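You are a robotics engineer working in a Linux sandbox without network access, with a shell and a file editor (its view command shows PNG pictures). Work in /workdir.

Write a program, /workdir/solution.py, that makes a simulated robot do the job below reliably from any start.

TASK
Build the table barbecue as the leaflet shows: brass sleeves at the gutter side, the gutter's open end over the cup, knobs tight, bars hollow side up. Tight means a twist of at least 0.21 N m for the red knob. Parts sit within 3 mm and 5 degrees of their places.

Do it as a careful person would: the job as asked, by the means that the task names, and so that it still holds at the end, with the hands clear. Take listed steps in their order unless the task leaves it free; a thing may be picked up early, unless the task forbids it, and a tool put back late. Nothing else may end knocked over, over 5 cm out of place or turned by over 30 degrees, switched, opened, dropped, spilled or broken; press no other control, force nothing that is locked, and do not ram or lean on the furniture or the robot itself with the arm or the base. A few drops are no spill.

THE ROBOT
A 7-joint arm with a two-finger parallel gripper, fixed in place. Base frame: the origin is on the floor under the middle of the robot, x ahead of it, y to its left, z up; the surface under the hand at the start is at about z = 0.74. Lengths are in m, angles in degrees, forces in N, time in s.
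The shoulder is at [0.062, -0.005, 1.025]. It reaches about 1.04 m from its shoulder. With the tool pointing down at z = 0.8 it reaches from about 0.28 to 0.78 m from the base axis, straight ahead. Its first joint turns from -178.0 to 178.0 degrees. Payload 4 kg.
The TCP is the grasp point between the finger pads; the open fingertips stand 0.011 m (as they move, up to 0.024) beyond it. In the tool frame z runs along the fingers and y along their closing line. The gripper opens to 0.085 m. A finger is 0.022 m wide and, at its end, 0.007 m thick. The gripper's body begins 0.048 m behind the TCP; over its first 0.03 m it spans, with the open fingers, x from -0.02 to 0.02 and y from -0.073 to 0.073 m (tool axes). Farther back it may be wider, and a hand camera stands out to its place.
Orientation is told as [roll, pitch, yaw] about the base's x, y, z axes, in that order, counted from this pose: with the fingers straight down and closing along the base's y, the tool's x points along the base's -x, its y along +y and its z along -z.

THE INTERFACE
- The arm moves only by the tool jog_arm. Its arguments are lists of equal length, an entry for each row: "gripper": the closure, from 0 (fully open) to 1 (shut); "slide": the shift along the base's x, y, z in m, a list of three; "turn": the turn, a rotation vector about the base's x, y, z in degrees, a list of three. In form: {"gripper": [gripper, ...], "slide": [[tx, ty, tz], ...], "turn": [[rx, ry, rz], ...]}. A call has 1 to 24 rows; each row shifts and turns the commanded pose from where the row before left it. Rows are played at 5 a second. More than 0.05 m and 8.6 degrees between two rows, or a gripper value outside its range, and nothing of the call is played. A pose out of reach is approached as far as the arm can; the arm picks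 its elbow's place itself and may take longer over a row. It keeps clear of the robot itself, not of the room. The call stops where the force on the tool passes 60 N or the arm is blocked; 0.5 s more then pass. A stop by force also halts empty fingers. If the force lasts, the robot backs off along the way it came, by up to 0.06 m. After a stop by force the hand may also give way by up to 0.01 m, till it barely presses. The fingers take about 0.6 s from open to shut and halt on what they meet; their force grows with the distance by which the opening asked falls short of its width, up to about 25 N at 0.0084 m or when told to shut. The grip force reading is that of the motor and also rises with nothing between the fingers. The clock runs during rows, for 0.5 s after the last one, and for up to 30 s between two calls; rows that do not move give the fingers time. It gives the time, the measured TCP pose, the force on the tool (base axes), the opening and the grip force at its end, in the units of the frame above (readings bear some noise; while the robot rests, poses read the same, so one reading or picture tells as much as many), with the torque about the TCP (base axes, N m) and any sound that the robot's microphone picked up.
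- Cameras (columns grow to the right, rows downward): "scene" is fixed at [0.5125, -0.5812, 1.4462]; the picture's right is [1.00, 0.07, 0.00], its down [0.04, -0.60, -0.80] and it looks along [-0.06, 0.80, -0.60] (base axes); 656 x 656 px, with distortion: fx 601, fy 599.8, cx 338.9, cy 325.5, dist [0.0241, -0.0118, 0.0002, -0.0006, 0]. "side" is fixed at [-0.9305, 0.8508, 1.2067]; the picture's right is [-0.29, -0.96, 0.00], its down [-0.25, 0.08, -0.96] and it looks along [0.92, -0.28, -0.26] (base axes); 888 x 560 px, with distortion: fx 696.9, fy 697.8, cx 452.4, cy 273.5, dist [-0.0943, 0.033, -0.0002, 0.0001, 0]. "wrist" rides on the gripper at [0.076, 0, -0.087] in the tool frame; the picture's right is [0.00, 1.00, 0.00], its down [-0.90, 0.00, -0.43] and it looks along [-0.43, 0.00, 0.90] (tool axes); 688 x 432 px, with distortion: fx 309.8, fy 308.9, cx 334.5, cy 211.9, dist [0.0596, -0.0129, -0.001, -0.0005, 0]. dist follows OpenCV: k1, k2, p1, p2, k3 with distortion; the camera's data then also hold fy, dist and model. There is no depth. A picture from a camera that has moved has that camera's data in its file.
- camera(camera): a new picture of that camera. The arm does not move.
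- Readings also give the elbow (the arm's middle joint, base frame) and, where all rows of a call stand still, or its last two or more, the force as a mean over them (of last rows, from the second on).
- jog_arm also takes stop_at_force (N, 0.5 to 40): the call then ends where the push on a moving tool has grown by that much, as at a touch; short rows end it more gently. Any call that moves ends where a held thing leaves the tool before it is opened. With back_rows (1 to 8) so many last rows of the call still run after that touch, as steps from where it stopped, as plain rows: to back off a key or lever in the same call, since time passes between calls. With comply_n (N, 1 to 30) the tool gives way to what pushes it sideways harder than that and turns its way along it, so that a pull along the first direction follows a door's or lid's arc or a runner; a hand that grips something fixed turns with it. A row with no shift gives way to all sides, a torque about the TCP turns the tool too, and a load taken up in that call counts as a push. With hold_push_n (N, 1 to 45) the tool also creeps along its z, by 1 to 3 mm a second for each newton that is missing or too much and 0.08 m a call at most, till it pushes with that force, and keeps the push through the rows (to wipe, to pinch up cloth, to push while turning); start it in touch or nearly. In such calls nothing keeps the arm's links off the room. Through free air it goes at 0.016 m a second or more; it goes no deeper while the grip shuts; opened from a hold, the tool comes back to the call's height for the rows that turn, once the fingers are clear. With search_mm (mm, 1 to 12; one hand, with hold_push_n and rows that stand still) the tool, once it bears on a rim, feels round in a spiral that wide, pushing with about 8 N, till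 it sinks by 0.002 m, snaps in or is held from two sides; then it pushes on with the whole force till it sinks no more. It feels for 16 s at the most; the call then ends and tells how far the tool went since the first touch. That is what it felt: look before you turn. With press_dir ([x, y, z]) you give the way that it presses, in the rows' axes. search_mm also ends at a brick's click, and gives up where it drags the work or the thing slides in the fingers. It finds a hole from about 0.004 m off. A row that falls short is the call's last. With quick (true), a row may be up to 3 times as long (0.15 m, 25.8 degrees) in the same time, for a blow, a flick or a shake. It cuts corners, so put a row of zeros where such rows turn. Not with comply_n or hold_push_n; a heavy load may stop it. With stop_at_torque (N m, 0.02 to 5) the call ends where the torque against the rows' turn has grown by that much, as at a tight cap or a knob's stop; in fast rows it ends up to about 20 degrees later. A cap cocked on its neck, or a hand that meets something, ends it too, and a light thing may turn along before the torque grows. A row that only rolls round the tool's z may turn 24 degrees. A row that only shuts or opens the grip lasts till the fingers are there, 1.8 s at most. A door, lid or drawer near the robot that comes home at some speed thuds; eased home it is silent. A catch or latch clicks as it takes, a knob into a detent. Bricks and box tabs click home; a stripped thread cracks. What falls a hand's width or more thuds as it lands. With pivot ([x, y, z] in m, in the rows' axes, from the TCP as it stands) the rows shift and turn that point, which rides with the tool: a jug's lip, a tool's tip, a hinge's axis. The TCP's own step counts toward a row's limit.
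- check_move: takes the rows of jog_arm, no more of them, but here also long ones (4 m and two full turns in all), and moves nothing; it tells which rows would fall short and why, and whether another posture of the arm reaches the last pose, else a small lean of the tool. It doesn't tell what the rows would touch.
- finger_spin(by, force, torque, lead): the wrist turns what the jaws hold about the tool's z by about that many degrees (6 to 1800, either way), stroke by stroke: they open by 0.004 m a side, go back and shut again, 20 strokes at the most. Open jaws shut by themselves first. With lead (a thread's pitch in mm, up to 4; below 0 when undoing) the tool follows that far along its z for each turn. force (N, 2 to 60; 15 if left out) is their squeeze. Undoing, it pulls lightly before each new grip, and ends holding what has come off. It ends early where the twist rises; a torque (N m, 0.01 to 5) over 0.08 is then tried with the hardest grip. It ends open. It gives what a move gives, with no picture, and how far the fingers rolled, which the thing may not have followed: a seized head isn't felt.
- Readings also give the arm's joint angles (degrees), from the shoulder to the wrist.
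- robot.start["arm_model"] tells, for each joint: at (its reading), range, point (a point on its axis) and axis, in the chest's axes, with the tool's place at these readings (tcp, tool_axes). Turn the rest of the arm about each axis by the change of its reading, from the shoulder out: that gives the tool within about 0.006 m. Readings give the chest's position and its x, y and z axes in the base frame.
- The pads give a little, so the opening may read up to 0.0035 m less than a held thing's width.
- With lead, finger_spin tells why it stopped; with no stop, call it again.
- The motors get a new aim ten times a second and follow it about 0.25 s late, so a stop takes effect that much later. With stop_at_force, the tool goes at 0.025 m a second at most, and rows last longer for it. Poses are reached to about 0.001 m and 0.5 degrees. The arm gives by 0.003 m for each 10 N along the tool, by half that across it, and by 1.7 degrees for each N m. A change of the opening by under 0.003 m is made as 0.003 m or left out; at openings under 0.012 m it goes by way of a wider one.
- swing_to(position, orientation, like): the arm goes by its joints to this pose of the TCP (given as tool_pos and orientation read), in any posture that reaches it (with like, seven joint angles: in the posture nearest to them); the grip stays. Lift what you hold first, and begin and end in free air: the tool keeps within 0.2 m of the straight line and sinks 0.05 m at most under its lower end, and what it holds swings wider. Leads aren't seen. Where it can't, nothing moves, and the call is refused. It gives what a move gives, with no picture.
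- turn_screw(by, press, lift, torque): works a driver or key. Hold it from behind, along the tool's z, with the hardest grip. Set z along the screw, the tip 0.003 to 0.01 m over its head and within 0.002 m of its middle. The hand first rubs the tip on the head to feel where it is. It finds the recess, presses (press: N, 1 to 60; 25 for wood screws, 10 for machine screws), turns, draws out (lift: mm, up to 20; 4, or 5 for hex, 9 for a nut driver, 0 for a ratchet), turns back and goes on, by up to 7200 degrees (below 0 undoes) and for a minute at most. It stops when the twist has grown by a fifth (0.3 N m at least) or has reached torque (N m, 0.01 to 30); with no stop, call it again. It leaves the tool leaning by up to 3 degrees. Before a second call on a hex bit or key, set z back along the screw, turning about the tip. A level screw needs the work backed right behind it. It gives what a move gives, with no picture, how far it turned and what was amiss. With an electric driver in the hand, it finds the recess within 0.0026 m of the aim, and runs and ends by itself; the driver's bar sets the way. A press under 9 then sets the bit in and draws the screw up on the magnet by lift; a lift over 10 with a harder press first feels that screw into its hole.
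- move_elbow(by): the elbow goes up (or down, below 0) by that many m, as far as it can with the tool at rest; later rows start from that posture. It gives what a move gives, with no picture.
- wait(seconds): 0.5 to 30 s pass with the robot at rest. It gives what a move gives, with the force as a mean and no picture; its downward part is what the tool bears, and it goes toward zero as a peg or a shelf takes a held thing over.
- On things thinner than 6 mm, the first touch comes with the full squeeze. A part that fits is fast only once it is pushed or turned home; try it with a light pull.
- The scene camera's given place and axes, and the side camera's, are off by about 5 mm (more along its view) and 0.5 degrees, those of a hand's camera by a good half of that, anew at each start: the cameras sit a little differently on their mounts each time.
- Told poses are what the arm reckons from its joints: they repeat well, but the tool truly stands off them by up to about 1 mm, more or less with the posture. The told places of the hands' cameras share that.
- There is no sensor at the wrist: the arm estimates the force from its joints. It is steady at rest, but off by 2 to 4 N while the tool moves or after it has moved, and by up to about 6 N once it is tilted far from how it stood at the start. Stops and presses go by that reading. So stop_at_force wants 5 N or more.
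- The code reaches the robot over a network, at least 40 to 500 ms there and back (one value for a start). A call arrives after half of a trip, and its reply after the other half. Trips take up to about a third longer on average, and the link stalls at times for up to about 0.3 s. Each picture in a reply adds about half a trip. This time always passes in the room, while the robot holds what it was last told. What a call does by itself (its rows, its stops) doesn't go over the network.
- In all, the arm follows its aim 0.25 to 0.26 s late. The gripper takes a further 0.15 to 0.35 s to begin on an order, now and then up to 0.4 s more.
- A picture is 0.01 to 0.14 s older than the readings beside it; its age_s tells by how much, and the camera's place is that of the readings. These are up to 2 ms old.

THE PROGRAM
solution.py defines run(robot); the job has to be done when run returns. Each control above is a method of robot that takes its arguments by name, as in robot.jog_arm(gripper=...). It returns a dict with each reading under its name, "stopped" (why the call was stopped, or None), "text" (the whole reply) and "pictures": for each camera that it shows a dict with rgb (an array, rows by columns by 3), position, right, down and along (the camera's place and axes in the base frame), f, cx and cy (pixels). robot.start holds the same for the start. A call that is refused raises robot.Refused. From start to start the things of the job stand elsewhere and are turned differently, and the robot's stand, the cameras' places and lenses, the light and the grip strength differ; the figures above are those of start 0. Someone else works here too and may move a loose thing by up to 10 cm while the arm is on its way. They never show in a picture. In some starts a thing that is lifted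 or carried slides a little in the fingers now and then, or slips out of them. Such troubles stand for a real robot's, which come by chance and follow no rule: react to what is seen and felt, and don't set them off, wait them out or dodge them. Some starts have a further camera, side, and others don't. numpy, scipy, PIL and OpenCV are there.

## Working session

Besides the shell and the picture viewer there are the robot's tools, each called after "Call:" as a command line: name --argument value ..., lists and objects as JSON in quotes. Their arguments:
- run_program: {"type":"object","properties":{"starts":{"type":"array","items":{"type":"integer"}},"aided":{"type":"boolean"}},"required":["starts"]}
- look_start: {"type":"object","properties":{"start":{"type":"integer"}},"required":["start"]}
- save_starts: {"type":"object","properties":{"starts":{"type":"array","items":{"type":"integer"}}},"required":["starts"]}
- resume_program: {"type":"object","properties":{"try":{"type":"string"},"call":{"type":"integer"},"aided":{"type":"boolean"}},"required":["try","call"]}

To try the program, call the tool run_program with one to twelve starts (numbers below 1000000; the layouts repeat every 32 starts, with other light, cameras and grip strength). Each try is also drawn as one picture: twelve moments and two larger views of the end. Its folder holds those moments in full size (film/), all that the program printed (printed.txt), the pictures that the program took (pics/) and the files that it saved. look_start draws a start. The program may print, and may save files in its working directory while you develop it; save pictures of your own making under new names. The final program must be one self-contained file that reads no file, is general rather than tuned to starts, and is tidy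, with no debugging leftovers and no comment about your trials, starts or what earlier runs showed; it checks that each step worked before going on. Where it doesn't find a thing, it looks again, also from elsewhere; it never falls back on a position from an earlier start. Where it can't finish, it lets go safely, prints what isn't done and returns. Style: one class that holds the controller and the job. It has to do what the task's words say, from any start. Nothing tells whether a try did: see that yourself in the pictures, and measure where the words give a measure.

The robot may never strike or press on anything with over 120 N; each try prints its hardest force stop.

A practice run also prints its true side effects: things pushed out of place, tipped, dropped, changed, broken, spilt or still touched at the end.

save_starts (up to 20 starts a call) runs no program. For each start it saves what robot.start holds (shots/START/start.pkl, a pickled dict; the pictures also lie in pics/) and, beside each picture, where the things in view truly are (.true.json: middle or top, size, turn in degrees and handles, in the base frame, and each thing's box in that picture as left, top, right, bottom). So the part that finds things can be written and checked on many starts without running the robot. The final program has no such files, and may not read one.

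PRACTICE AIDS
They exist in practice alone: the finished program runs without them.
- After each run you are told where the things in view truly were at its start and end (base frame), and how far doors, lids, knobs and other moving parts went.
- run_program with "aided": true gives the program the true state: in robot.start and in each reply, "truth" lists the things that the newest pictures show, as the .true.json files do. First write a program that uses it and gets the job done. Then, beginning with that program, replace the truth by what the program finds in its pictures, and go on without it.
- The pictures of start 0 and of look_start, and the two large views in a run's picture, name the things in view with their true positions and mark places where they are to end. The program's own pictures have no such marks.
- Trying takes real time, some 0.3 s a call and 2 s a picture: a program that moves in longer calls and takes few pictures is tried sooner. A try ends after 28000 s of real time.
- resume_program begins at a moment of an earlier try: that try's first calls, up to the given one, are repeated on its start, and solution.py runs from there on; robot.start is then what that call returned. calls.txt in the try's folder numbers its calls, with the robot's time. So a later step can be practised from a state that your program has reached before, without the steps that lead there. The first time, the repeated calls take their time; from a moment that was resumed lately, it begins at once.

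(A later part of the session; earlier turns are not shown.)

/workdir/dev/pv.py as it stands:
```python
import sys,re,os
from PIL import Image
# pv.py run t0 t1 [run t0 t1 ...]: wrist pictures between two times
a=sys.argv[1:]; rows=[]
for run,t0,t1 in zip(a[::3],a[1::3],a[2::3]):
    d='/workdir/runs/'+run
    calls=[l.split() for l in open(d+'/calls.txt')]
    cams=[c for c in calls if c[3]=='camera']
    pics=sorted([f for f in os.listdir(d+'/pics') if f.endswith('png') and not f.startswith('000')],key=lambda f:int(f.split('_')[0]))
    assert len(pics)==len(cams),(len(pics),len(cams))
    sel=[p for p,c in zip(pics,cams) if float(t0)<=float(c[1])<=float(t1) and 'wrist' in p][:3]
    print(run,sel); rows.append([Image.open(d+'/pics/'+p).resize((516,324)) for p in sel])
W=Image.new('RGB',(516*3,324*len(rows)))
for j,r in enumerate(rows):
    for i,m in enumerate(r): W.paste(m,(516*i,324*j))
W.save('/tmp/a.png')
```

```bash
cd /workdir; cat src/30_find.py src/50_survey.py | head -480
```

```text
    # ------------------------------------------------------------------ finding

    def tints(self, view):
        """For each pixel, how likely it is to show each of the TINTS."""
        if view.tints is None:
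            logs = np.log(view.rgb + 8)
            colour = np.dstack([logs[..., :2] - logs[..., 1:], logs[..., 1]])
            a, c = colour[..., 0], colour[..., 1]
            wood = (view.rgb[..., 0] > 100) & (c > 0.28) & (c < 0.65) & (c - a > 0.05) & (c - a < 0.33)
            camera = view.tool is None
            if wood.mean() > 0.1 or (camera not in self.wood and wood.any()):
                self.wood[camera] = np.median(colour[wood], axis=0)
            colour -= self.wood.get(camera, np.float32([0.25, 0.43, 5.0]))
            odds = {name: (1 + ((colour[..., :2] - np.float32(tint)) ** 2).sum(-1) / (6 * size ** 2)) ** -4 / size ** 2
                    for name, (tint, size) in TINTS.items()}
            dark = np.clip((-colour[..., 2] - 0.6) / 0.3, 0, 1) * (colour[..., 1] < 0.03)
            odds['grey'] += dark * (odds['wood'] + odds['clay'])
            odds['wood'] *= 1 - dark
            odds['clay'] *= 1 - dark
            total = sum(odds.values())
            view.tints = {name: value / total for name, value in odds.items()} | {'any': 1 - odds['wood'] / total}
        return view.tints

    def clear_pixels(self, view, things):
        """1 for the pixels that show neither the hand nor one of the things."""
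        key = [thing.pose.tobytes() for thing in things]
        if view.clear_of == key:
            return view.clear
        h, w = view.rgb.shape[:2]
        grid = np.stack(np.meshgrid(np.arange(1.5, w, 4), np.arange(1.5, h, 4)), -1)
        lens = np.array([[view.focal[0], 0, view.centre[0]], [0, view.focal[1], view.centre[1]], [0, 0, 1]])
        rays = cv2.undistortPoints(grid.reshape(-1, 1, 2), lens, view.dist)[:, 0]
        clear = ~self.covered(view, self.apply(self.eye(view), 2 * np.c_[rays, np.ones(len(rays))]), things)
        view.clear = cv2.resize(cv2.erode(clear.reshape(grid.shape[:2]).astype(np.float32), np.ones((3, 3))), (w, h))
        view.clear_of = key
        return view.clear

    def tint_map(self, tint, levels, views, ground, things=()):
        """How much the columns over points of the table show a tint; steep views count most."""
        total, weights = np.zeros(ground.shape[:2], np.float32), np.zeros(ground.shape[:2], np.float32)
        for view in views:
            both = np.dstack([self.tints(view)[tint], self.clear_pixels(view, things)])
            low, high = (self.sample(both, self.project(view, ground + z * MM * UP)) for z in levels)
            rays = self.eye(view)[:3, 3] - ground
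            weight = (np.minimum(low, high)[..., 1] > 0.99) * (rays[..., 2] ** 2 / (rays ** 2).sum(-1)) ** 3
            total += weight * np.minimum(low, high)[..., 0]
            weights += weight
        return total / np.maximum(weights, 1e-4)

    def ground(self, frame, xs, ys, margin=0.0):
        """A grid over the table: its coordinates in a level frame, and its points."""
        X, Y = np.meshgrid(*[np.arange(low - margin, high + margin, CELL) for low, high in (xs, ys)])
        return X, Y, self.apply(frame, np.dstack([X, Y, np.zeros_like(X)]))

    @staticmethod
    def stencil(kind, yaw):
        """A filter that gives 1 for a kind's footprint with bare table around it."""
        length, width = KINDS[kind].size
        n = math.ceil((math.hypot(length, width) / 2 + 16) * MM / CELL)
        X, Y = np.meshgrid(*[np.arange(-n, n + 1) * CELL / MM] * 2)
        x, y = np.abs(X * math.cos(yaw) + Y * math.sin(yaw)), np.abs(Y * math.cos(yaw) - X * math.sin(yaw))
        out = np.hypot(x, y) - width / 2 if length == width else np.maximum(x - length / 2, y - width / 2)
        stress = 1 + 2 * (x > length / 2 - 10)
        inside, band = np.clip(0.5 - out / 2, 0, 1) * stress, np.clip(4 - np.abs(out - 6), 0, 1) * stress
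        return (inside / inside.sum() - band / band.sum()).astype(np.float32)

    def candidates(self, kind, views, frame, xs, ys, count, things=(), any_tint=False):
        """The poses within xs and ys (m, in a level frame) where the colours suit a kind of part best."""
        X, Y, ground = self.ground(frame, xs, ys, KINDS[kind].size[0] * MM / 2 + 0.02)
        tint = self.tint_map('any' if any_tint else KINDS[kind].tint, KINDS[kind].levels, views, ground, things)
        if self.table is not None:
            tint *= self.on_table(ground)
        best, turn = np.full(X.shape, -1.0), np.zeros(X.shape)
        for yaw in [0.0] if KINDS[kind].round else np.arange(0, 180, 2.5) * DEG:
            score = cv2.filter2D(tint, -1, self.stencil(kind, yaw))
            turn[score > best] = yaw
            best = np.maximum(best, score)
        best[(X < xs[0]) | (X > xs[1]) | (Y < ys[0]) | (Y > ys[1])] = -1
        found = []
        while len(found) < count and best.max() > 0.12:
            at = np.unravel_index(best.argmax(), best.shape)
            found.append(Obj(pose=frame @ self.pose([X[at], Y[at], 0], turn[at]), score=best[at]))
            dx, dy, c, s = X - X[at], Y - Y[at], math.cos(turn[at]), math.sin(turn[at])
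            length, width = np.array(KINDS[kind].size) * MM
            best[(np.abs(dx * c + dy * s) < 0.7 * length) & (np.abs(dy * c - dx * s) < 0.7 * width)] = -1
        return found

    def on_table(self, points, margin=0.0):
        local = self.apply(np.linalg.inv(self.table.pose), points)[..., :2]
        return ((local > self.table.bounds[0] + margin) & (local < self.table.bounds[1] - margin)).all(-1)

    def measure_table(self, views):
        """The table's bounds, in a frame that lies where the base now stands."""
        X, Y, ground = self.ground(self.base.pose, (-0.9, 0.9), (-0.5, 0.4))
        wood = self.tint_map('wood', (0, 0), views, ground) > 0.6
        xs, ys = X[0, wood.sum(0) > 30], Y[wood.sum(1) > 60, 0]
        self.table = Obj(pose=self.base.pose, bounds=np.array([[xs.min(), ys.min()], [xs.max(), ys.max()]]))

    def find_leaflet(self, scene, views):
        """The leaflet behind the base, by its outline."""
        shape, free = self.shapes['leaflet'], [0.05, 0.05, 0, 0.01, 0, 0.15]
        starts = [self.base.pose @ self.pose([x, y, 0], yaw * DEG)
                  for x in np.arange(-0.12, 0.13, 0.04) for y in (0.12, 0.155, 0.19) for yaw in (-6, 6)]
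        rough = max((self.fit(shape, T, [scene], free, reaches=(16, 10, 6, 4)) for T in starts), key=lambda f: f.share)
        best = max((self.fit(shape, rough.pose @ self.pose([0, y, 0]), views, free, [self.base], (12, 8, 4, 2))
                    for y in (-0.015, 0, 0.015)), key=lambda f: f.share)
        self.log('leaflet', rough.share, self.show(rough.pose), best.share, best.seen, self.show(best.pose))  # dev
        self.leaflet = Obj(kind='leaflet', pose=best.pose)

    def fit_lying(self, kind, T, views, others, slack=0.005, reaches=(5, 3, 2, 1.5), slide=0.0):
        """Fits a part that rests on something level."""
        if self.tilt_of(kind, T) % 180:
            free = [slack, slack, 0, 0, 0, (30 if KINDS[kind].round else 6) * slack]
            return self.fit(self.shapes[kind], T, views, free, others, reaches, level=True)
        return self.fit_part(kind, T, views, [slack, slack, 0, 0, 0, 6 * slack], others, reaches, slide)

    def resting(self, kind, tilt):
        """The pose of a part that rests at a tilt (degrees), along x and with its middle over the origin."""
        T = self.pose(turn=Rot.from_euler('y' if KINDS[kind].round else 'x', tilt, degrees=True).as_matrix())
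        if tilt:
            T[:3, 3] = *(-WAISTS[kind] * MM * T[:2, 2]), -(self.shapes[kind].skin @ T[2, :3]).min()
        return T

    def footing(self, kind, T):
        """The level frame on the table in which a part at pose T rests."""
        return T @ np.linalg.inv(self.resting(kind, self.tilt_of(kind, T)))

    @staticmethod
    def tilt_of(kind, T):
        """Which of its resting tilts a part at pose T has."""
        return min(TILTS.get(kind, (0,)), key=lambda tilt: abs(math.cos(tilt * DEG) - T[2, 2]))

    def end_for_end(self, kind, T):
        """The pose of a round part, turned over about its middle."""
        return T @ self.pose(2 * WAISTS[kind] * MM * UP, turn=np.diag([1.0, -1.0, -1.0]))

    def fit_resting(self, kind, T, views, others):
        """Fits a part that rests on the table near T; where that leaves doubt, it tries it other ways up."""
        def merit(fit):
            toppled = bool(self.tilt_of(kind, fit.pose))
            return fit.share + 0.3 * self.boss_shows(kind, fit.pose, views) - (0.05 if small else 0.12) * toppled

        fits, small = [self.fit_lying(kind, T, views, others)], KINDS[kind].round
        if kind not in TILTS or fits[0].seen <= 40 or fits[0].share > (CLEAR_FIT if small else 0.8):
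            return fits[0]
        for tilt in TILTS[kind]:
            yaws = range(0, 360, 360 if tilt % 180 == 0 else 20 if small else 180)
            starts = [self.footing(kind, T) @ self.pose(yaw=yaw * DEG) @ self.resting(kind, tilt) for yaw in yaws]
            rough = sorted((self.fit_lying(kind, start, views, others, reaches=(7, 4)) for start in starts), key=merit)
            fits.append(max((self.fit_lying(kind, fit.pose, views, others) for fit in rough[-3:]), key=merit))
        self.log('    fallen', kind, ['%.2f %.2f' % (fit.share, self.boss_shows(kind, fit.pose, views)) for fit in fits])  # dev
        return max(fits, key=merit)

    def boss_shows(self, kind, T, views):
        """How much brass the views show where the boss of a knob at pose T would be in sight."""
        if kind != 'knob':
            return 0.0
        a = np.arange(24) * math.pi / 12
        local = np.vstack([np.c_[r * np.cos(a), r * np.sin(a), np.full(24, z)] for r, z in ((6.5, 0), (8.7, 3))]) * MM
        shown = [0.0]
        for view in views:
            seen = ~self.hidden(self.shapes[kind].solids, local, self.apply(np.linalg.inv(T), self.eye(view)[:3, 3]))
            tint = self.sample(self.tints(view)['brass'], self.project(view, self.apply(T, local))[None])[0]
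            shown.append((tint * seen).sum() / 24)
        return max(shown)

    def gutter_way(self, T, views, others):
        """The gutter's pose, turned end for end if its open end shows on the other side."""
        ways = [self.fit_lying('gutter', T @ self.pose(yaw=yaw), views, others, 0.002, (3, 2, 1.5)).pose
                for yaw in (0, math.pi)]
        self.log('   gutter way', [round(self.ends_match('gutter', way, views, others), 1) for way in ways])  # dev
        return max(ways, key=lambda way: self.ends_match('gutter', way, views, others))

    def steepest(self, views, T, count):
        """The views that look most steeply at a place and have it in the clear."""
        def rank(view):
            spot, ray = T[None, :3, 3], self.eye(view)[:3, 3] - T[:3, 3]
            shown = self.in_frame(view, self.project(view, spot), 15) & ~self.covered(view, spot, [self.leaflet])
            return 2 * shown[0] + ray[2] / np.linalg.norm(ray)
        return sorted(views, key=rank)[-count:]

    def missing(self, kind):
        return KINDS[kind].count - sum(part.kind == kind for part in self.parts)

    def sight(self, kind, views, xs, ys, any_tint):
        """Where parts of a kind may be, within xs and ys: a list of (merit, kind, pose)."""
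        found, wanted, small = [], self.missing(kind), KINDS[kind].round
        for guess in self.candidates(kind, views, self.table.pose, xs, ys, wanted + 5, self.things(), any_tint):
            best = self.steepest(views, guess.pose, 3)
            fit = (self.fit_resting if wanted > 0 else self.fit_lying)(kind, guess.pose, best, self.things())
            self.log('   ', kind, guess.score, fit.share, fit.seen, self.show(fit.pose))  # dev
            wanted -= fit.share >= CLEAR_FIT
            least = 0.33 if kind == 'knob' else 0.45 if small else 0.55 if self.tilt_of(kind, fit.pose) else 0.33
            if fit.seen > 40 and fit.share > max(least, 0.53 * any_tint) and fit.share + guess.score > 0.65:
                found.append((fit.share + guess.score, kind, fit.pose))
        return found

    def find_parts(self, views, xs, ys):
        """Looks within xs and ys (table's frame) for the parts that the list lacks, the long ones first.

        Glare can take a small part's colour; so at last it tries whatever is not wood.
        """
        for small, any_tint in ((False, False), (True, False), (True, True)):
            found = []
            for kind in list(KINDS)[1:]:
                if KINDS[kind].round == small and self.missing(kind) > 0:
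                    found += self.sight(kind, views, xs, ys, any_tint)
            for _, kind, T in sorted(found, key=lambda entry: -entry[0]):
                if self.missing(kind) > 0 and not any(self.overlap(kind, T, part) for part in self.parts):
                    T = self.gutter_way(T, views, self.things()) if kind == 'gutter' and T[2, 2] > 0.5 else T
                    self.parts.append(Obj(kind=kind, pose=T, place=None))

    def overlap(self, kind, T, thing):
        """Whether a part at pose T would stand inside a thing."""
        inner, outer = self.shapes[kind], self.shapes[thing.kind]
        spine = np.linspace([inner.low[0], 0, inner.high[2]], [inner.high[0], 0, inner.high[2]], 40) * (0.9, 0, 0.5)
        spine = self.apply(np.linalg.inv(thing.pose) @ T, spine)
        return ((spine > outer.low) & (spine < outer.high)).all(1).mean() > 0.15

    def things(self, but=None):
        return [self.base, self.leaflet] + [part for part in self.parts if part is not but]

    # ------------------------------------------------------------------ survey

    def guess_base(self, views, xs, ys):
        """The best fit of the base within xs and ys (m, robot's frame), or None."""
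        fits = [self.fit(self.shapes['base'], guess.pose @ self.pose(yaw=flip), views,
                         [0.02, 0.02, 0.003, 0.004, 0.004, 0.05], reaches=(10, 7, 5, 4, 3, 2))
                for guess in self.candidates('base', views, self.pose(TABLE * UP), xs, ys, 3) for flip in (0, math.pi)]
        best = max(fits, key=lambda fit: fit.share * min(fit.seen, 400), default=None)
        self.log('guess', [round(f.share, 2) for f in fits])  # dev
        return self.grounded(best.pose) if best and best.share > 0.26 else None

    def measure_base(self, rough):
        """Looks at the base from five sides, which also tells how the wrist camera sits. Returns the views, or None."""
        turns = [130, 60, 0, -60, -130][::1 if self.wrist_turn(self.aim) > 0 else -1]
        views = [self.look_at(rough[:3, 3] + 0.03 * UP, 0.2, turn * DEG) for turn in turns]
        area = rough[:2, 3:] + (-0.12, 0.12)
        guesses = [guess for any_tint in (False, True)[:1 + any(part.place for part in self.parts)]
                   for guess in self.candidates('base', views, self.pose(TABLE * UP), *area, 1, any_tint=any_tint)]
        results, known = [], self.mount_error
        for T in [guess.pose @ self.pose(yaw=flip) for guess in guesses for flip in (0, math.pi)]:
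            self.mount_error = np.eye(4)
            fit = self.fit(self.shapes['base'], T, views, [0.01, 0.01, 0, 0, 0, 0.03],
                           [Obj(kind=part.kind, pose=T @ part.place.local) for part in self.parts if part.place],
                           (10, 8, 6, 5, 4, 3, 2, 2, 1.5), mount=True)
            front = fit.hits[fit.local[:, 1] < -0.1]
            results.append((front.mean(), fit, self.mount_error))
            self.log('base', fit.share, front.mean(), self.show(fit.pose, np.eye(4)), self.show(self.mount_error, np.eye(4)))  # dev
        _, fit, self.mount_error = max(results, key=lambda result: result[0], default=(0, None, known))
        if fit is None or fit.share < 0.5:
            self.mount_error = known
            return None
        self.note_base(fit.pose)
        return views

    def note_base(self, T):
        """Takes a new pose of the base; the parts in place go along."""
        self.base = Obj(kind='base', pose=self.grounded(T))
        for part in self.parts:
            if part.place:
                part.pose = self.base.pose @ part.place.local

    def follow_base(self, views):
        """Checks in pictures of it that the base has not shifted, and follows it if it has."""
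        fit = self.fit(self.shapes['base'], self.base.pose, views, [0.004, 0.004, 0, 0, 0, 0.01], self.parts,
                       (10, 8, 6, 4, 3, 2))
        self.log('NOTE follow', fit.share, self.show(fit.pose))  # dev
        if fit.share < 0.35:
            if not self.measure_base(self.base.pose):
                self.find_base(self.look('scene'))
        elif not self.near(fit.pose, self.base.pose, 1.5 * MM, 0.3):
            self.note_base(fit.pose)

    def find_base(self, scene):
        """Finds the base, by the scene camera or else by a sweep of the wrist camera. Returns the views of it."""
        area = (-0.2, 1.0), (-0.9, 0.9)
        rough = self.guess_base([scene], *area)
        views = rough is not None and self.measure_base(rough)
        if not views:
            sweep = [self.look_at([*(self.shoulder[:2] + 0.55 * np.array([math.cos(a), math.sin(a)])), TABLE], 0.3)
                     for a in np.arange(-60, 91, 30) * DEG]
            rough = self.guess_base(sweep, *area)
            views = rough is not None and self.measure_base(rough)
        return views

    def table_views(self, turn=0.0):
        """Wrist pictures that cover the table."""
        spots = [(-0.46, -0.08), (-0.28, -0.15), (0, -0.22), (0.28, -0.15), (0.47, -0.08), (0.32, 0.08)]
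        spots = self.apply((self.table or self.base).pose, np.c_[spots, np.zeros(len(spots))])
        if np.linalg.norm(spots[0] - self.aim[:3, 3]) > np.linalg.norm(spots[-1] - self.aim[:3, 3]):
            spots = spots[::-1]
        return [self.look_at(spot, 0.26, turn) for spot in spots]

    def survey(self):
        """Finds the base, the leaflet, the table and the parts. False without the base."""
        self.set_opening(FULL_OPENING)
        self.straighten()
        views = self.find_base(self.view_of(self.robot.start['pictures']['scene']))
        if not views:
            return False
        views += self.table_views()
        self.measure_table(views)
        self.find_leaflet(self.look('scene'), views)
        if not self.rescan(views, self.table.bounds):
            self.look_again(turns=(-70, 0))
        for part in self.parts:  # dev
            self.log(part.kind, self.show(part.pose))  # dev
        return True

    def rests_on_table(self, part):
        rest = self.resting(part.kind, self.tilt_of(part.kind, part.pose))
        return abs(part.pose[2, 3] - TABLE - rest[2, 3]) < 0.002 and part.pose[2, :3] @ rest[2, :3] > math.cos(3 * DEG)

    def touches_table(self, part):
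        """Whether a part rests on the table or, if it is round, leans with its foot on it."""
        lowest = self.apply(part.pose, self.shapes[part.kind].skin)[:, 2].min()
        return self.rests_on_table(part) or KINDS[part.kind].round and lowest < TABLE + 0.003

    def rescan(self, views, bounds):
        """Checks the parts within bounds (table's frame), and looks for lost ones. True if none is missing."""
        def stays(part):
            at = self.apply(np.linalg.inv(self.table.pose), part.pose[:3, 3])[:2]
            if not self.rests_on_table(part) or (at < bounds[0]).any() or (at > bounds[1]).any():
                return True
            fit = self.fit_resting(part.kind, part.pose, self.steepest(views, part.pose, 3), self.things(but=part))
            part.pose = fit.pose
            return fit.share > CLEAR_FIT and fit.seen > 40

        self.parts = [part for part in self.parts if stays(part)]
        self.find_parts(views, *(bounds + [[-0.01], [0.01]]).T)
        self.log('rescan', {kind: self.missing(kind) for kind in list(KINDS)[1:] if self.missing(kind)})  # dev
        return not any(self.missing(kind) for kind in list(KINDS)[1:])

    def look_again(self, turns=(0, -70)):
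        """Goes over the whole table, from one side after another while a part is missing."""
        self.closure = 0.0
        views = []
        for turn in turns:
            views += self.table_views(turn * DEG)
            if self.rescan(views, self.table.bounds):
                return

    def heights(self, points, things):
        """The height of what lies under points, leaving the posts out."""
        heights = np.full(len(points), TABLE)
        for thing in things:
            for solid in self.shapes[thing.kind].solids:
                if thing is not self.base or solid.rod is None:
                    planes = solid.planes @ np.linalg.inv(thing.pose)
                    slopes = np.where(np.abs(planes[:, 2]) < 1e-6, 1e-6, planes[:, 2])
                    z = -(points[:, :2] @ planes[:, :2].T + planes[:, 3]) / slopes
                    top, bottom = z[:, slopes > 0].min(1), z[:, slopes < 0].max(1)
                    heights = np.where(top > bottom, np.maximum(heights, top), heights)
        return heights

    def dropped(self, kind, T, roll, things):
        """The pose in which a part would come to rest if let down from T, rolled about its length by roll (degrees)."""
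        level, rolled = self.pose(T[:3, 3], self.yaw_of(T)), self.resting(kind, roll)
        points = self.apply(rolled, self.shapes[kind].skin[::3]) * ((0.6, 0.6, 1) if KINDS[kind].round else 1)
        lifts = self.heights(self.apply(level, points), things) - points[:, 2]
        slopes = np.zeros(1) if KINDS[kind].round else np.linspace(-0.5, 0.5, 101)
        middles = (lifts - slopes[:, None] * points[:, 0]).max(1)
        best = np.argmin(middles + 1e-4 * np.abs(slopes))
        level[2, 3] = middles[best]
        return level @ self.nudge([0, 0, 0, 0, -math.atan(slopes[best]), 0]) @ rolled

    def evidence(self, kind, T, view, others):
        """The edge samples that a view should show of a thing at pose T, and how much each speaks for it."""
        shape = self.shapes[kind]
        edges = self.match_edges(self.visible_edges(view, shape, T, others), 1.5)
        return self.apply(T, edges.local), (edges.weight * (np.abs(edges.offset) < 1) - 0.35) * shape.step / 0.003

    def fit_askew(self, kind, groups, views, tipping, proof):
        """The pose that best explains the views, fitted from groups of starting poses; or None.

        A pose gains by the part's edges that show, and loses by those of known things that show but should be hidden.
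        """
        things, small = self.things(), KINDS[kind].round
        known = [[np.concatenate(values) for values in
                  zip(*[self.evidence(thing.kind, thing.pose, view, [other for other in things if other is not thing])
                        for thing in things])] for view in views]

        def gain(fit):
            return sum(self.evidence(kind, fit.pose, view, things)[1].sum()
                       - scores[self.covered(view, points, [Obj(kind=kind, pose=fit.pose)])].sum()
                       for view, (points, scores) in zip(views, known))

        free, found = [0.006, 0.006, 0.004, *tipping, 0.05 * (not small)], [(0.0, None)]
        for starts in groups:
            for rough in sorted((self.fit(self.shapes[kind], T, views, free, things, (9, 5)) for T in starts),
                                key=gain)[-4:]:
                fit = self.fit_part(kind, rough.pose, views, free, things, (5, 3, 2, 1.5), 0.05)
                merit = gain(fit) - proof + (0 if small else 5 * self.ends_match(kind, fit.pose, views, things))
                self.log('   askew', merit, fit.share, fit.seen, self.show(fit.pose))  # dev
                if (fit.share > 0.5 and fit.seen > 80
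                        and not any(self.overlap(kind, fit.pose, part) for part in self.parts if part.kind == kind)):
                    found.append((merit, fit.pose))
            if max(merit for merit, _ in found) > 2 * LONG_PROOF:
                break
        return max(found, key=lambda entry: entry[0])[1]

    def spots_near(self, kind, last, views, heights=(0, 0.02, 0.04, 0.06), **options):
        """Level poses near where a part last was, at which the colours suit it at heights over the table."""
        return [guess.pose for z in heights
                for guess in self.candidates(kind, views, self.pose([*last[:2, 3], TABLE + z]), (-0.16, 0.16),
                                             (-0.16, 0.16), 4, **options)]

    def find_leaning(self, kind, last, views):
        """The pose of a round part that leans, lies or hangs on something near where it last was; or None."""
        things, turns = self.things(), [self.pose(yaw=yaw * DEG) for yaw in range(0, 360, 45)]
        spots = [*{tuple(np.round(T[:2, 3] / 0.01)): (T, things) for T in self.spots_near(kind, last, views)}.values()]
        spots += [(T, []) for T in self.spots_near(kind, last, views, (0,), things=things, any_tint=True)]
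        groups = [[self.dropped(kind, T @ turn, tilt, under) for T, under in spots
                   for turn in (turns if tilt % 180 else turns[:1])] for tilt in range(0, 181, 45)]
        groups.append([self.shifted(last, -z * UP) @ turn @ self.nudge([0, 0, 0, 0, 0.35, 0])
                       for z in (0.015, 0.025) for turn in turns])
        T = self.fit_askew(kind, groups, views, (0.25, 0.25), LEANING_PROOF)
        if T is None or self.clearance(self.shapes[kind], T, [self.leaflet], table=False) < -0.004:
            return None
        sunk = max(-self.clearance(self.shapes[kind], T, []), 0.0)
        return self.shifted(T, sunk * UP) @ self.pose(yaw=math.atan2(-T[2, 1], -T[2, 0]))

    def find_askew(self, kind, last, place, views):
        """The pose of a part that has come to rest near where it last was, or at its place; else None."""
        things, steps = self.things(), np.arange(-4, 5) * 0.01
        if KINDS[kind].round:
            spots = [last @ self.pose([x, y, 0]) for x in steps[1:-1] for y in steps[1:-1]]
        else:
            spots = [last @ self.pose([x, y, 0], yaw * DEG) for x in steps[2::4] for y in steps for yaw in (-7, 0, 7)]
        spots += self.spots_near(kind, last, views)
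        groups = [[self.dropped(kind, T, roll, things) for T in spots] for roll in ROLLS.get(kind, (0,))]
        groups[0] += [self.shifted(place, z * UP) for z in (0, 0.005, 0.01) if self.near(last, place, 0.08, 180)]
        return self.fit_askew(kind, groups, views, (0.1, 0.05), 0 if KINDS[kind].round else LONG_PROOF)

    def search(self, part, last, step):
        """Finds a part again that was last known at a pose. Returns it if it lies askew or on the base."""
        self.parts = [other for other in self.parts if other is not part]
        kind, spot = part.kind, np.array([*last[:2, 3], self.heights(last[None, :3, 3], self.things())[0]])
        views = self.views_of(spot)
        if np.linalg.norm(spot - self.base.pose[:3, 3]) < 0.2:
            self.follow_base(views)
        T, askew = self.find_askew(kind, last, self.base.pose @ step.local, views), False
        if T is not None:
            waist = self.apply(T, WAISTS[kind] * MM * UP)
            askew = waist[2] > TABLE + (WAISTS[kind] + 4) * MM
            if askew: self.log('NOTE found askew', self.show(T))  # dev
            if not askew:
                T = self.fit_resting(kind, self.grounded(self.pose(waist, self.yaw_of(T))), views, self.things()).pose
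            part.pose = self.gutter_way(T, views, self.things()) if kind == 'gutter' and T[2, 2] > 0.5 else T
            self.parts.append(part)
        middle = self.apply(np.linalg.inv(self.table.pose), spot)[:2]
        if not self.rescan(views, np.clip([middle - 0.13, middle + 0.13], *self.table.bounds)):
            self.look_again()
        T = self.find_leaning(kind, last, views) if KINDS[kind].round and self.missing(kind) else None
        if T is not None:
            self.log('NOTE found leaning', self.show(T))  # dev
            part.pose = T
            self.parts.append(part)
        return part if askew else None
```

```bash
cd /workdir; python dev/pv.py 046_start186 268 273 046_start186 347 352 046_start186 360 367 046_start186 431 433
```

```text
046_start186 ['155_wrist.png', '158_wrist.png']
046_start186 ['206_wrist.png', '209_wrist.png']
046_start186 ['218_wrist.png', '220_wrist.png']
046_start186 ['236_wrist.png']
```

View /tmp/a.png

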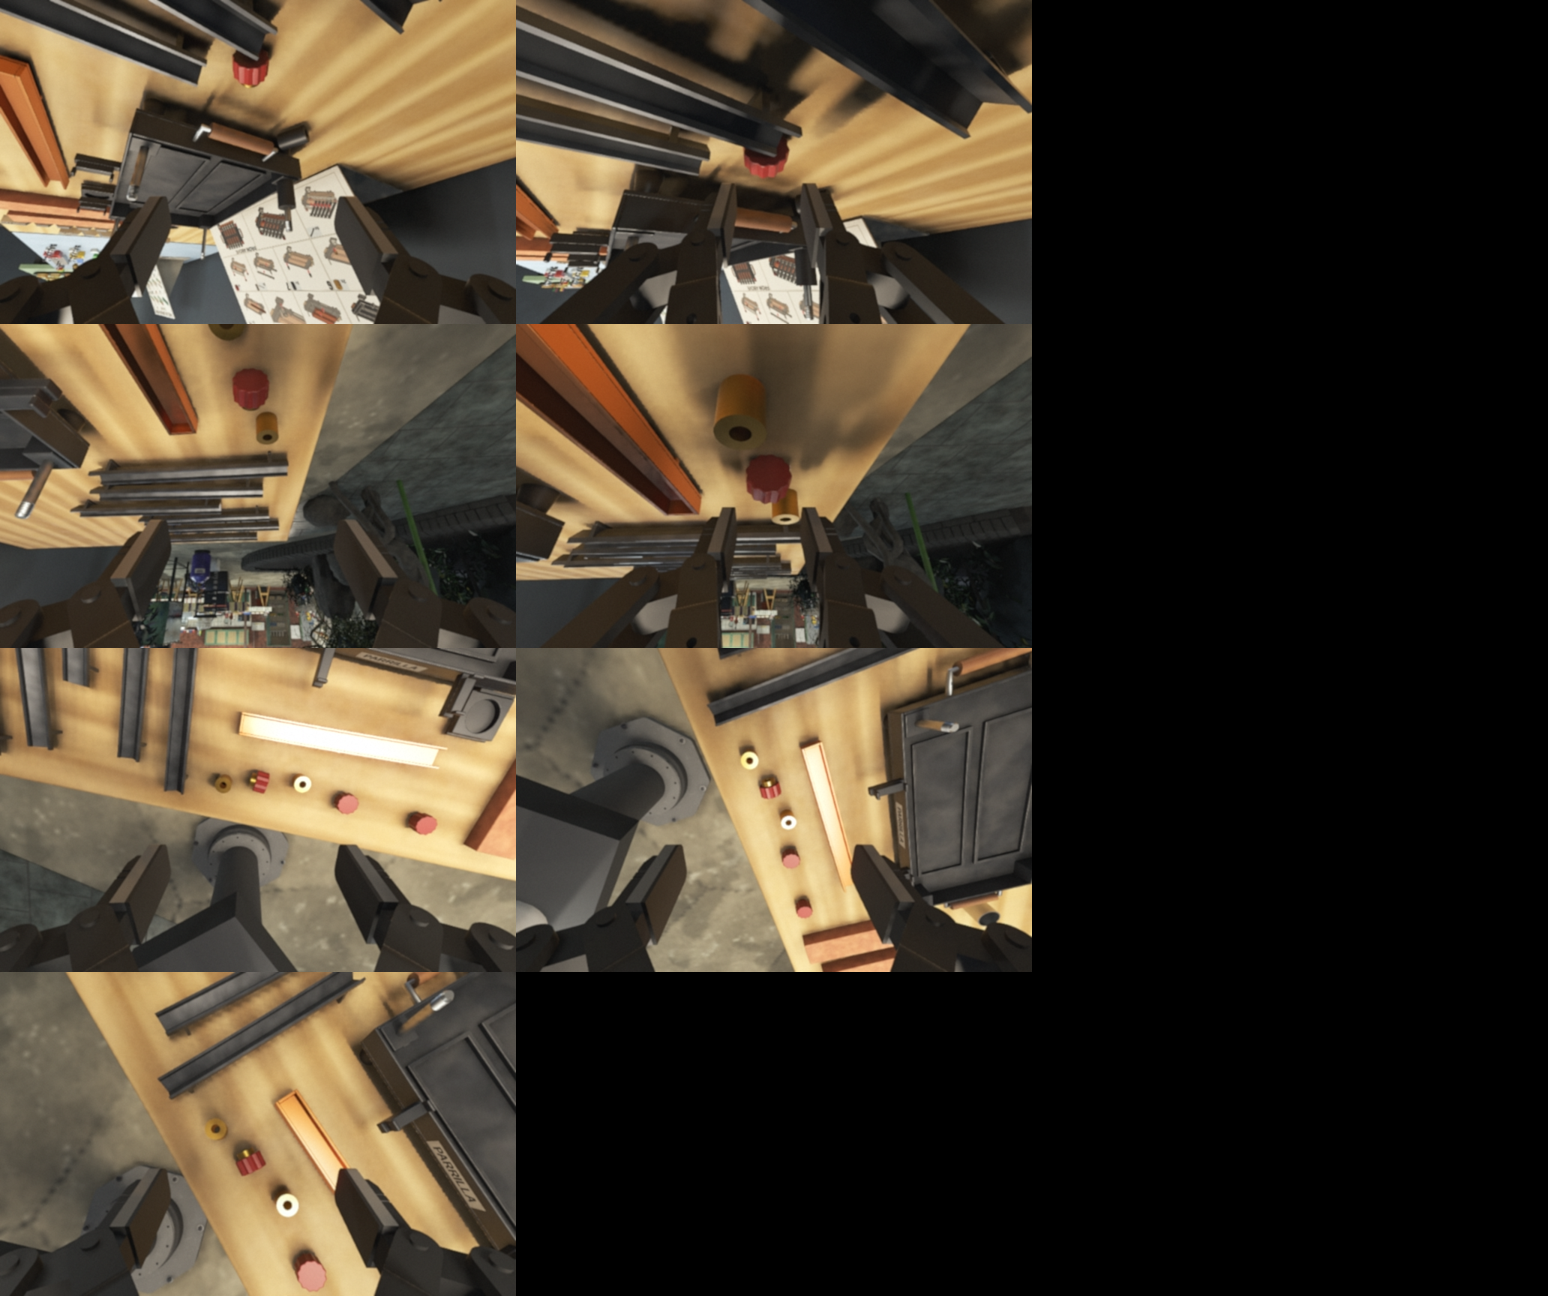

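```bash
cd /workdir; awk '$1>355 && $1<398' runs/046_start186/log.txt | cut -c1-170 | grep -i "knob\|askew\|rescan"; cat src/20_camera.py; cat dev/q7.py dev/p4.py | head -80
```

```text
 366.6    askew -3.687 0.359 283 [-108.5 -250.7 -7.9 | 2.02 4.45 104.60]
 366.6    askew -3.687 0.359 283 [-108.5 -250.7 -7.9 | 2.02 4.45 104.60]
 366.6    askew 33.095 0.667 289 [126.4 -257.9 1.2 | 0.74 0.76 44.82]
 366.6    askew -7.272 0.351 298 [-100.7 -249.8 -0.3 | -2.05 0.07 45.00]
 366.6     fallen knob ['0.28 0.00', '0.35 0.00', '0.38 0.00', '0.37 0.01', '0.27 0.41']
 366.6     knob 0.422 0.352 312 [-101.2 -248.9 -0.0 | 0.00 0.00 -0.00]
 366.6 rescan {'gutter': 1}
 397.0     fallen knob ['0.61 0.00', '0.61 0.00', '0.42 0.00', '0.29 0.01', '0.37 0.00']
 397.0     fallen knob ['0.61 0.00', '0.61 0.00', '0.37 0.00', '0.30 0.01', '0.27 0.02']
 397.0     fallen knob ['0.38 0.00', '0.39 0.00', '0.44 0.00', '0.48 0.52', '0.30 0.20']
 397.0     fallen knob ['0.60 0.00', '0.61 0.00', '0.42 0.00', '0.35 0.02', '0.37 0.00']
 397.0     knob 0.657 0.610 85 [17.5 -253.2 -0.0 | 0.00 -0.00 0.00]
 397.0     knob 0.474 0.624 357 [297.0 -29.0 0.0 | -0.00 0.00 -0.00]
 397.0     fallen knob ['0.39 0.00', '0.39 0.00', '0.44 0.00', '0.38 0.01', '0.30 0.20']
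 397.0     knob 0.346 0.393 281 [-101.9 -249.3 0.0 | 0.00 0.00 0.00]
 397.0 rescan {}
 397.0 STEP knob [-135.0 80.0 98.0 | 0.00 0.00 149.16] pitch (30, 0, 0, 0) roll 0 cost 1.410 from [-101.9 -249.3 0.0 | 0.00 0.00 0.00]
    # ------------------------------------------------------------------ pictures

    def view_of(self, picture, width=None):
        """Prepares a picture for measuring; width is the grip's opening, given for the wrist camera."""
        u, _, vt = np.linalg.svd(np.array([picture[k] for k in ('right', 'down', 'along')], float).T)
        rgb = np.asarray(picture['rgb'], np.float32)
        smooth = cv2.GaussianBlur(rgb, (0, 0), 0.7)
        told = self.pose(picture['position'], turn=u @ vt)
        return Obj(rgb=smooth, told=told, width=width, tints=None, clear=None, clear_of=None,
                   tool=None if width is None else told @ np.linalg.inv(self.mount),
                   focal=np.array([picture['f'], picture.get('fy', picture['f'])]),
                   centre=np.array([picture['cx'], picture['cy']]),
                   dist=np.array(picture.get('dist', np.zeros(5)), float),
                   dx=cv2.Sobel(smooth, -1, 1, 0, ksize=1, scale=0.5),
                   dy=cv2.Sobel(smooth, -1, 0, 1, ksize=1, scale=0.5))

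    def eye(self, view):
        """The camera's pose; the wrist camera's has the measured error of its mount."""
        return view.told if view.tool is None else view.told @ self.mount_error

    def project(self, view, points):
        """Pixels of points of the base frame; those behind or far beside the camera get -1000."""
        eye = self.eye(view)
        q = (points - eye[:3, 3]) @ eye[:3, :3]
        depth = np.maximum(q[..., 2], 1e-4)
        x, y = q[..., 0] / depth, q[..., 1] / depth
        k1, k2, p1, p2, k3 = view.dist
        r = x * x + y * y
        s = 1 + r * (k1 + r * (k2 + r * k3))
        uv = np.stack([x * s + 2 * p1 * x * y + p2 * (r + 2 * x * x),
                       y * s + p1 * (r + 2 * y * y) + 2 * p2 * x * y], -1) * view.focal + view.centre
        uv[r > 2.0] = -1000
        return uv

    @staticmethod
    def sample(image, uv, how=cv2.INTER_LINEAR):
        """Values of an image at pixels given as rows x columns x 2."""
        return cv2.remap(image, uv.astype(np.float32), None, how, borderMode=cv2.BORDER_CONSTANT)

    @staticmethod
    def in_frame(view, uv, margin=4):
        size = np.array(view.rgb.shape[1::-1])
        return ((uv > margin) & (uv < size - 1 - margin)).all(-1)

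    def covered(self, view, points, things):
        """True for the points that the hand or one of the things hides in a view."""
        eye = self.eye(view)[:3, 3]
        bodies = [(self.shapes[thing.kind], thing.pose) for thing in things]
        bodies = [(shape.hull, shape.solids, T) for shape, T in bodies]
        if view.tool is not None:
            hand = self.hand_shape(view.width)
            bodies.append((hand.hull, hand.cover, view.tool))
        out = np.zeros(len(points), bool)
        for hull, solids, T in bodies:
            back = np.linalg.inv(T)
            local, source = self.apply(back, points), self.apply(back, eye)
            maybe = self.hidden(hull, local, source) & ~out
            if maybe.any():
                out[maybe] = self.hidden(solids, local[maybe], source)
        return out

    def visible_edges(self, view, shape, T, others=()):
        """The edge samples of a shape at pose T that a view shows, with their pixels and normals."""
        eye = self.eye(view)[:3, 3]
        local, tangents, lines = self.contour(shape, self.apply(np.linalg.inv(T), eye))
        points = self.apply(T, local)
        uv = self.project(view, points)
        keep = self.in_frame(view, uv)
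        keep[keep] = ~self.covered(view, points[keep], others)
        along = self.project(view, points + MM * tangents @ T[:3, :3].T) - uv
        size = np.linalg.norm(along, axis=1)
        keep &= size > 0.3 * MM * view.focal[0] / np.linalg.norm(points - eye, axis=1)
        along = along[keep] / size[keep, None]
        return Obj(view=view, local=local[keep], tangents=tangents[keep], lines=lines[keep], uv=uv[keep],
                   normal=np.c_[-along[:, 1], along[:, 0]])

    def match_edges(self, edges, reach):
        """Looks across each expected edge for the picture's edge: its offset (px) and its weight."""
        view, normal = edges.view, edges.normal
        if not len(normal):
            edges.offset = edges.weight = np.zeros(0)
            return edges
        steps = np.arange(-reach - 0.5, reach + 0.51, 0.5)
        uv = edges.uv[:, None] + normal[:, None] * steps[:, None]
        dx, dy = (self.sample(g, uv, cv2.INTER_CUBIC) for g in (view.dx, view.dy))
        nx, ny = normal[:, 0, None, None], normal[:, 1, None, None]
        across = np.linalg.norm(dx * nx + dy * ny, axis=2)
        along = np.linalg.norm(dy * nx - dx * ny, axis=2)
        contrast = across / (self.sample(view.rgb, uv).mean(2) + 40)
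        mid = np.s_[:, 1:-1]
        peak = (across[mid] >= across[:, :-2]) & (across[mid] > across[:, 2:]) & (across[mid] > 1.6 * along[mid])
        weight = peak * np.clip((contrast[mid] - 0.02) / 0.06, 0, 1)
        best = (weight * contrast[mid] ** 0.5 * np.exp(-(steps[1:-1] / reach) ** 2)).argmax(1)
        rows = np.arange(len(best))
        a, b, c = (across[rows, best + k] for k in range(3))
        edges.offset = steps[best + 1] + 0.25 * np.clip((c - a) / np.maximum(2 * b - a - c, 1e-6), -1, 1)
        edges.weight = weight[rows, best]
        return edges

    def edge_slopes(self, edges, points):
        """How many pixels across its edge a sample moves for each metre along the base axes."""
        eye = self.eye(edges.view)
        q = (points - eye[:3, 3]) @ eye[:3, :3]
        n = edges.normal * edges.view.focal / q[:, 2:]
        return np.c_[n, -(n * q[:, :2]).sum(1) / q[:, 2]] @ eye[:3, :3].T

    def nudge(self, twist):
        return self.pose(twist[:3], turn=Rot.from_rotvec(twist[3:]).as_matrix())

    def fit(self, shape, T, views, free, others=(), reaches=(5, 3, 2, 1.5), mount=False, level=False):
        """Moves a shape onto the edges in the views.

        free gives how far it may shift (m) and turn (rad) along its own axes, or with level along the robot's.
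        With mount, the error of the wrist camera's mount is fitted too. Returns the pose and the share of edges found.
        """
        spread = np.r_[np.maximum(free, 1e-7), np.array(MOUNT_SPREAD) if mount else np.full(6, 1e-7)]
        moved = np.zeros(12)
        for reach in reaches:
            found = [self.match_edges(self.visible_edges(v, shape, T, others), reach) for v in views]
            for scale in (0.6, 0.4, 0.3):
                H, g, axes = np.diag(spread ** -2.0), -moved / spread ** 2, np.eye(3) if level else T[:3, :3]
                for e in found:
                    points, eye = self.apply(T, e.local), self.eye(e.view)
                    miss = e.offset + ((e.uv - self.project(e.view, points)) * e.normal).sum(1)
                    slope = self.edge_slopes(e, points)
                    J = np.c_[slope @ axes, np.cross(points - T[:3, 3], slope) @ axes,
                              -slope @ eye[:3, :3], -np.cross(points - eye[:3, 3], slope) @ eye[:3, :3]]
                    w = e.weight / (1 + (miss / (scale * reach)) ** 2) ** 2
                    H += J.T @ (J * w[:, None])
                    g += J.T @ (w * miss)
                step = np.linalg.solve(H, g)
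                moved += step
                T = T @ self.nudge((step[:6].reshape(2, 3) @ axes.T @ T[:3, :3]).ravel())
                if mount:
                    self.mount_error = self.mount_error @ self.nudge(step[6:])
        found = [self.match_edges(self.visible_edges(v, shape, T, others), 1.5) for v in views]
        hits = np.concatenate([e.weight * (np.abs(e.offset) < 1.0) for e in found])
        return Obj(pose=T, seen=len(hits), share=hits.mean() if len(hits) else 0.0, hits=hits,
                   local=np.vstack([e.local for e in found]))

    def ends_match(self, kind, T, views, others=()):
        """How well the edges that run across a long part at pose T suit the views; 0 where none shows."""
        shape = self.shapes[kind]
        across = np.abs(shape.tangents[:, 0]) < 0.5
        ends = Obj(solids=shape.solids, rods=[], points=shape.points[across], tangents=shape.tangents[across],
                   lines=shape.lines[across])
        found = [self.match_edges(self.visible_edges(view, ends, T, others), 2) for view in views]
        return sum((e.weight * np.exp(-e.offset ** 2) - 0.3).sum() for e in found)

    def fit_part(self, kind, T, views, free, others=(), reaches=(8, 5, 3, 2, 1.5), slide=0.0):
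        """Fits a part. A long one is also tried up to slide (m) along itself; a round one keeps its yaw."""
        shape = self.shapes[kind]
        if kind == 'knob':
            fit = max((self.fit(shape, T @ self.pose(yaw=yaw * DEG), views, [*free[:5], 0.2], others, reaches)
                       for yaw in (0, 10, 20)), key=lambda fit: fit.share)
            fit.ridge = self.yaw_of(fit.pose)
            fit.pose = fit.pose @ self.pose(yaw=-self.yaw_of(np.linalg.inv(T) @ fit.pose))
            return fit
        if KINDS[kind].round:
            return self.fit(shape, T, views, [*free[:5], 0], others, reaches)
        if slide:
            T = self.fit(shape, T, views, [0, *free[1:]], others, reaches).pose
            shifts = np.arange(-slide, slide + 0.1 * MM, MM)
            scores = [self.ends_match(kind, T @ self.pose([x, 0, 0]), views, others) - 2 * abs(x) / slide
                      for x in shifts]
            T, reaches = T @ self.pose([shifts[np.argmax(scores)], 0, 0]), reaches[-3:]
        return self.fit(shape, T, views, free, others, reaches)

from p4 import *
import json,glob,cv2
from PIL import Image
def views_of(b,d,ns):
    out=[]
    for n in ns:
        f='/workdir/runs/%s/pics/%03d_wrist.png'%(d,n)
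        p=json.load(open(f[:-3]+'json')); p['rgb']=np.array(Image.open(f).convert('RGB'))
        out.append(b.view_of(p,0.085))
    return out
if __name__=='__main__':
    b=load('/workdir/runs/042_start109/state11.pkl')
    V=views_of(b,'042_start109',(571,573,575))
    X,Y,g=b.ground(b.base.pose,(0.12,0.23),(0.0,0.11))
    ims=[b.tint_map('red',(7,20),V,g,b.things()),b.tint_map('red',(7,20),V,g),b.tint_map('red',(14,14),V,g,b.things()),b.tint_map('red',(14,14),V,g),b.tint_map('brass',(21,21),V,g)]
    top=np.hstack([cv2.resize(np.clip(i[::-1],0,1),(264,264),interpolation=0) for i in ims])*255
    row=[]
    for v in V:
        u,w=b.project(v,b.apply(b.base.pose,[[0.169,0.058,0.014]]))[0].astype(int)
        sl=np.s_[w-30:w+30,u-30:u+30]
        row+=[v.rgb[sl],np.dstack([b.tints(v)['red'],b.tints(v)['brass'],1-b.clear_pixels(v,b.things())])[sl]*255]
    bot=np.hstack([cv2.resize(r,(220,220),interpolation=0) for r in row])
    Image.fromarray(np.vstack([np.dstack([top]*3),bot]).astype(np.uint8)).save('/tmp/a.png')
    b.log=lambda *a:print(*a)
    f=b.fit_resting('knob',b.base.pose@b.pose([0.169,0.058,0]),V,b.things()); print(f.share,b.show(f.pose))
from vis import *
import pickle, time, sys
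def load(f):
    b=bare(); b.shoulder=np.array([0.062,-0.005,1.025]); b.held=None; b.failed_grips=[]
    b.__dict__.update(pickle.load(open(f,'rb')))
    b.steps=[S.Obj(number=n,kind=k,local=b.place_pose(k,p),entry=e*MM,listed=True,slack=False) for n,(k,p,e) in enumerate(S.STEPS,1)]
    b.state={'time':0}; b.log=lambda *a:None
    return b
if __name__=='__main__':
    b=load('/workdir/runs/023_start11/state7.pkl')
    for p in b.parts:
        if p.kind=='black sleeve' and not p.place: print(b.show(p.pose), b.tilt_of(p.kind,p.pose), np.linalg.norm((p.pose[:3,3]-b.shoulder)[:2]))
    for i in range(4):
        t=time.time(); q=b.choose(b.steps[7]); print('%.1fs'%(time.time()-t), q and (q.cost, q.grip is None, getattr(q,'pitch',0), getattr(q,'tilt',None), q.grip is not None and (q.width,q.step.listed)))
        if not q: break
        if q.grip is None: q.part.pose=q.end
        elif q.step.listed: break
        else: q.part.pose=b.base.pose@q.goal
        print(b.show(q.part.pose))
```

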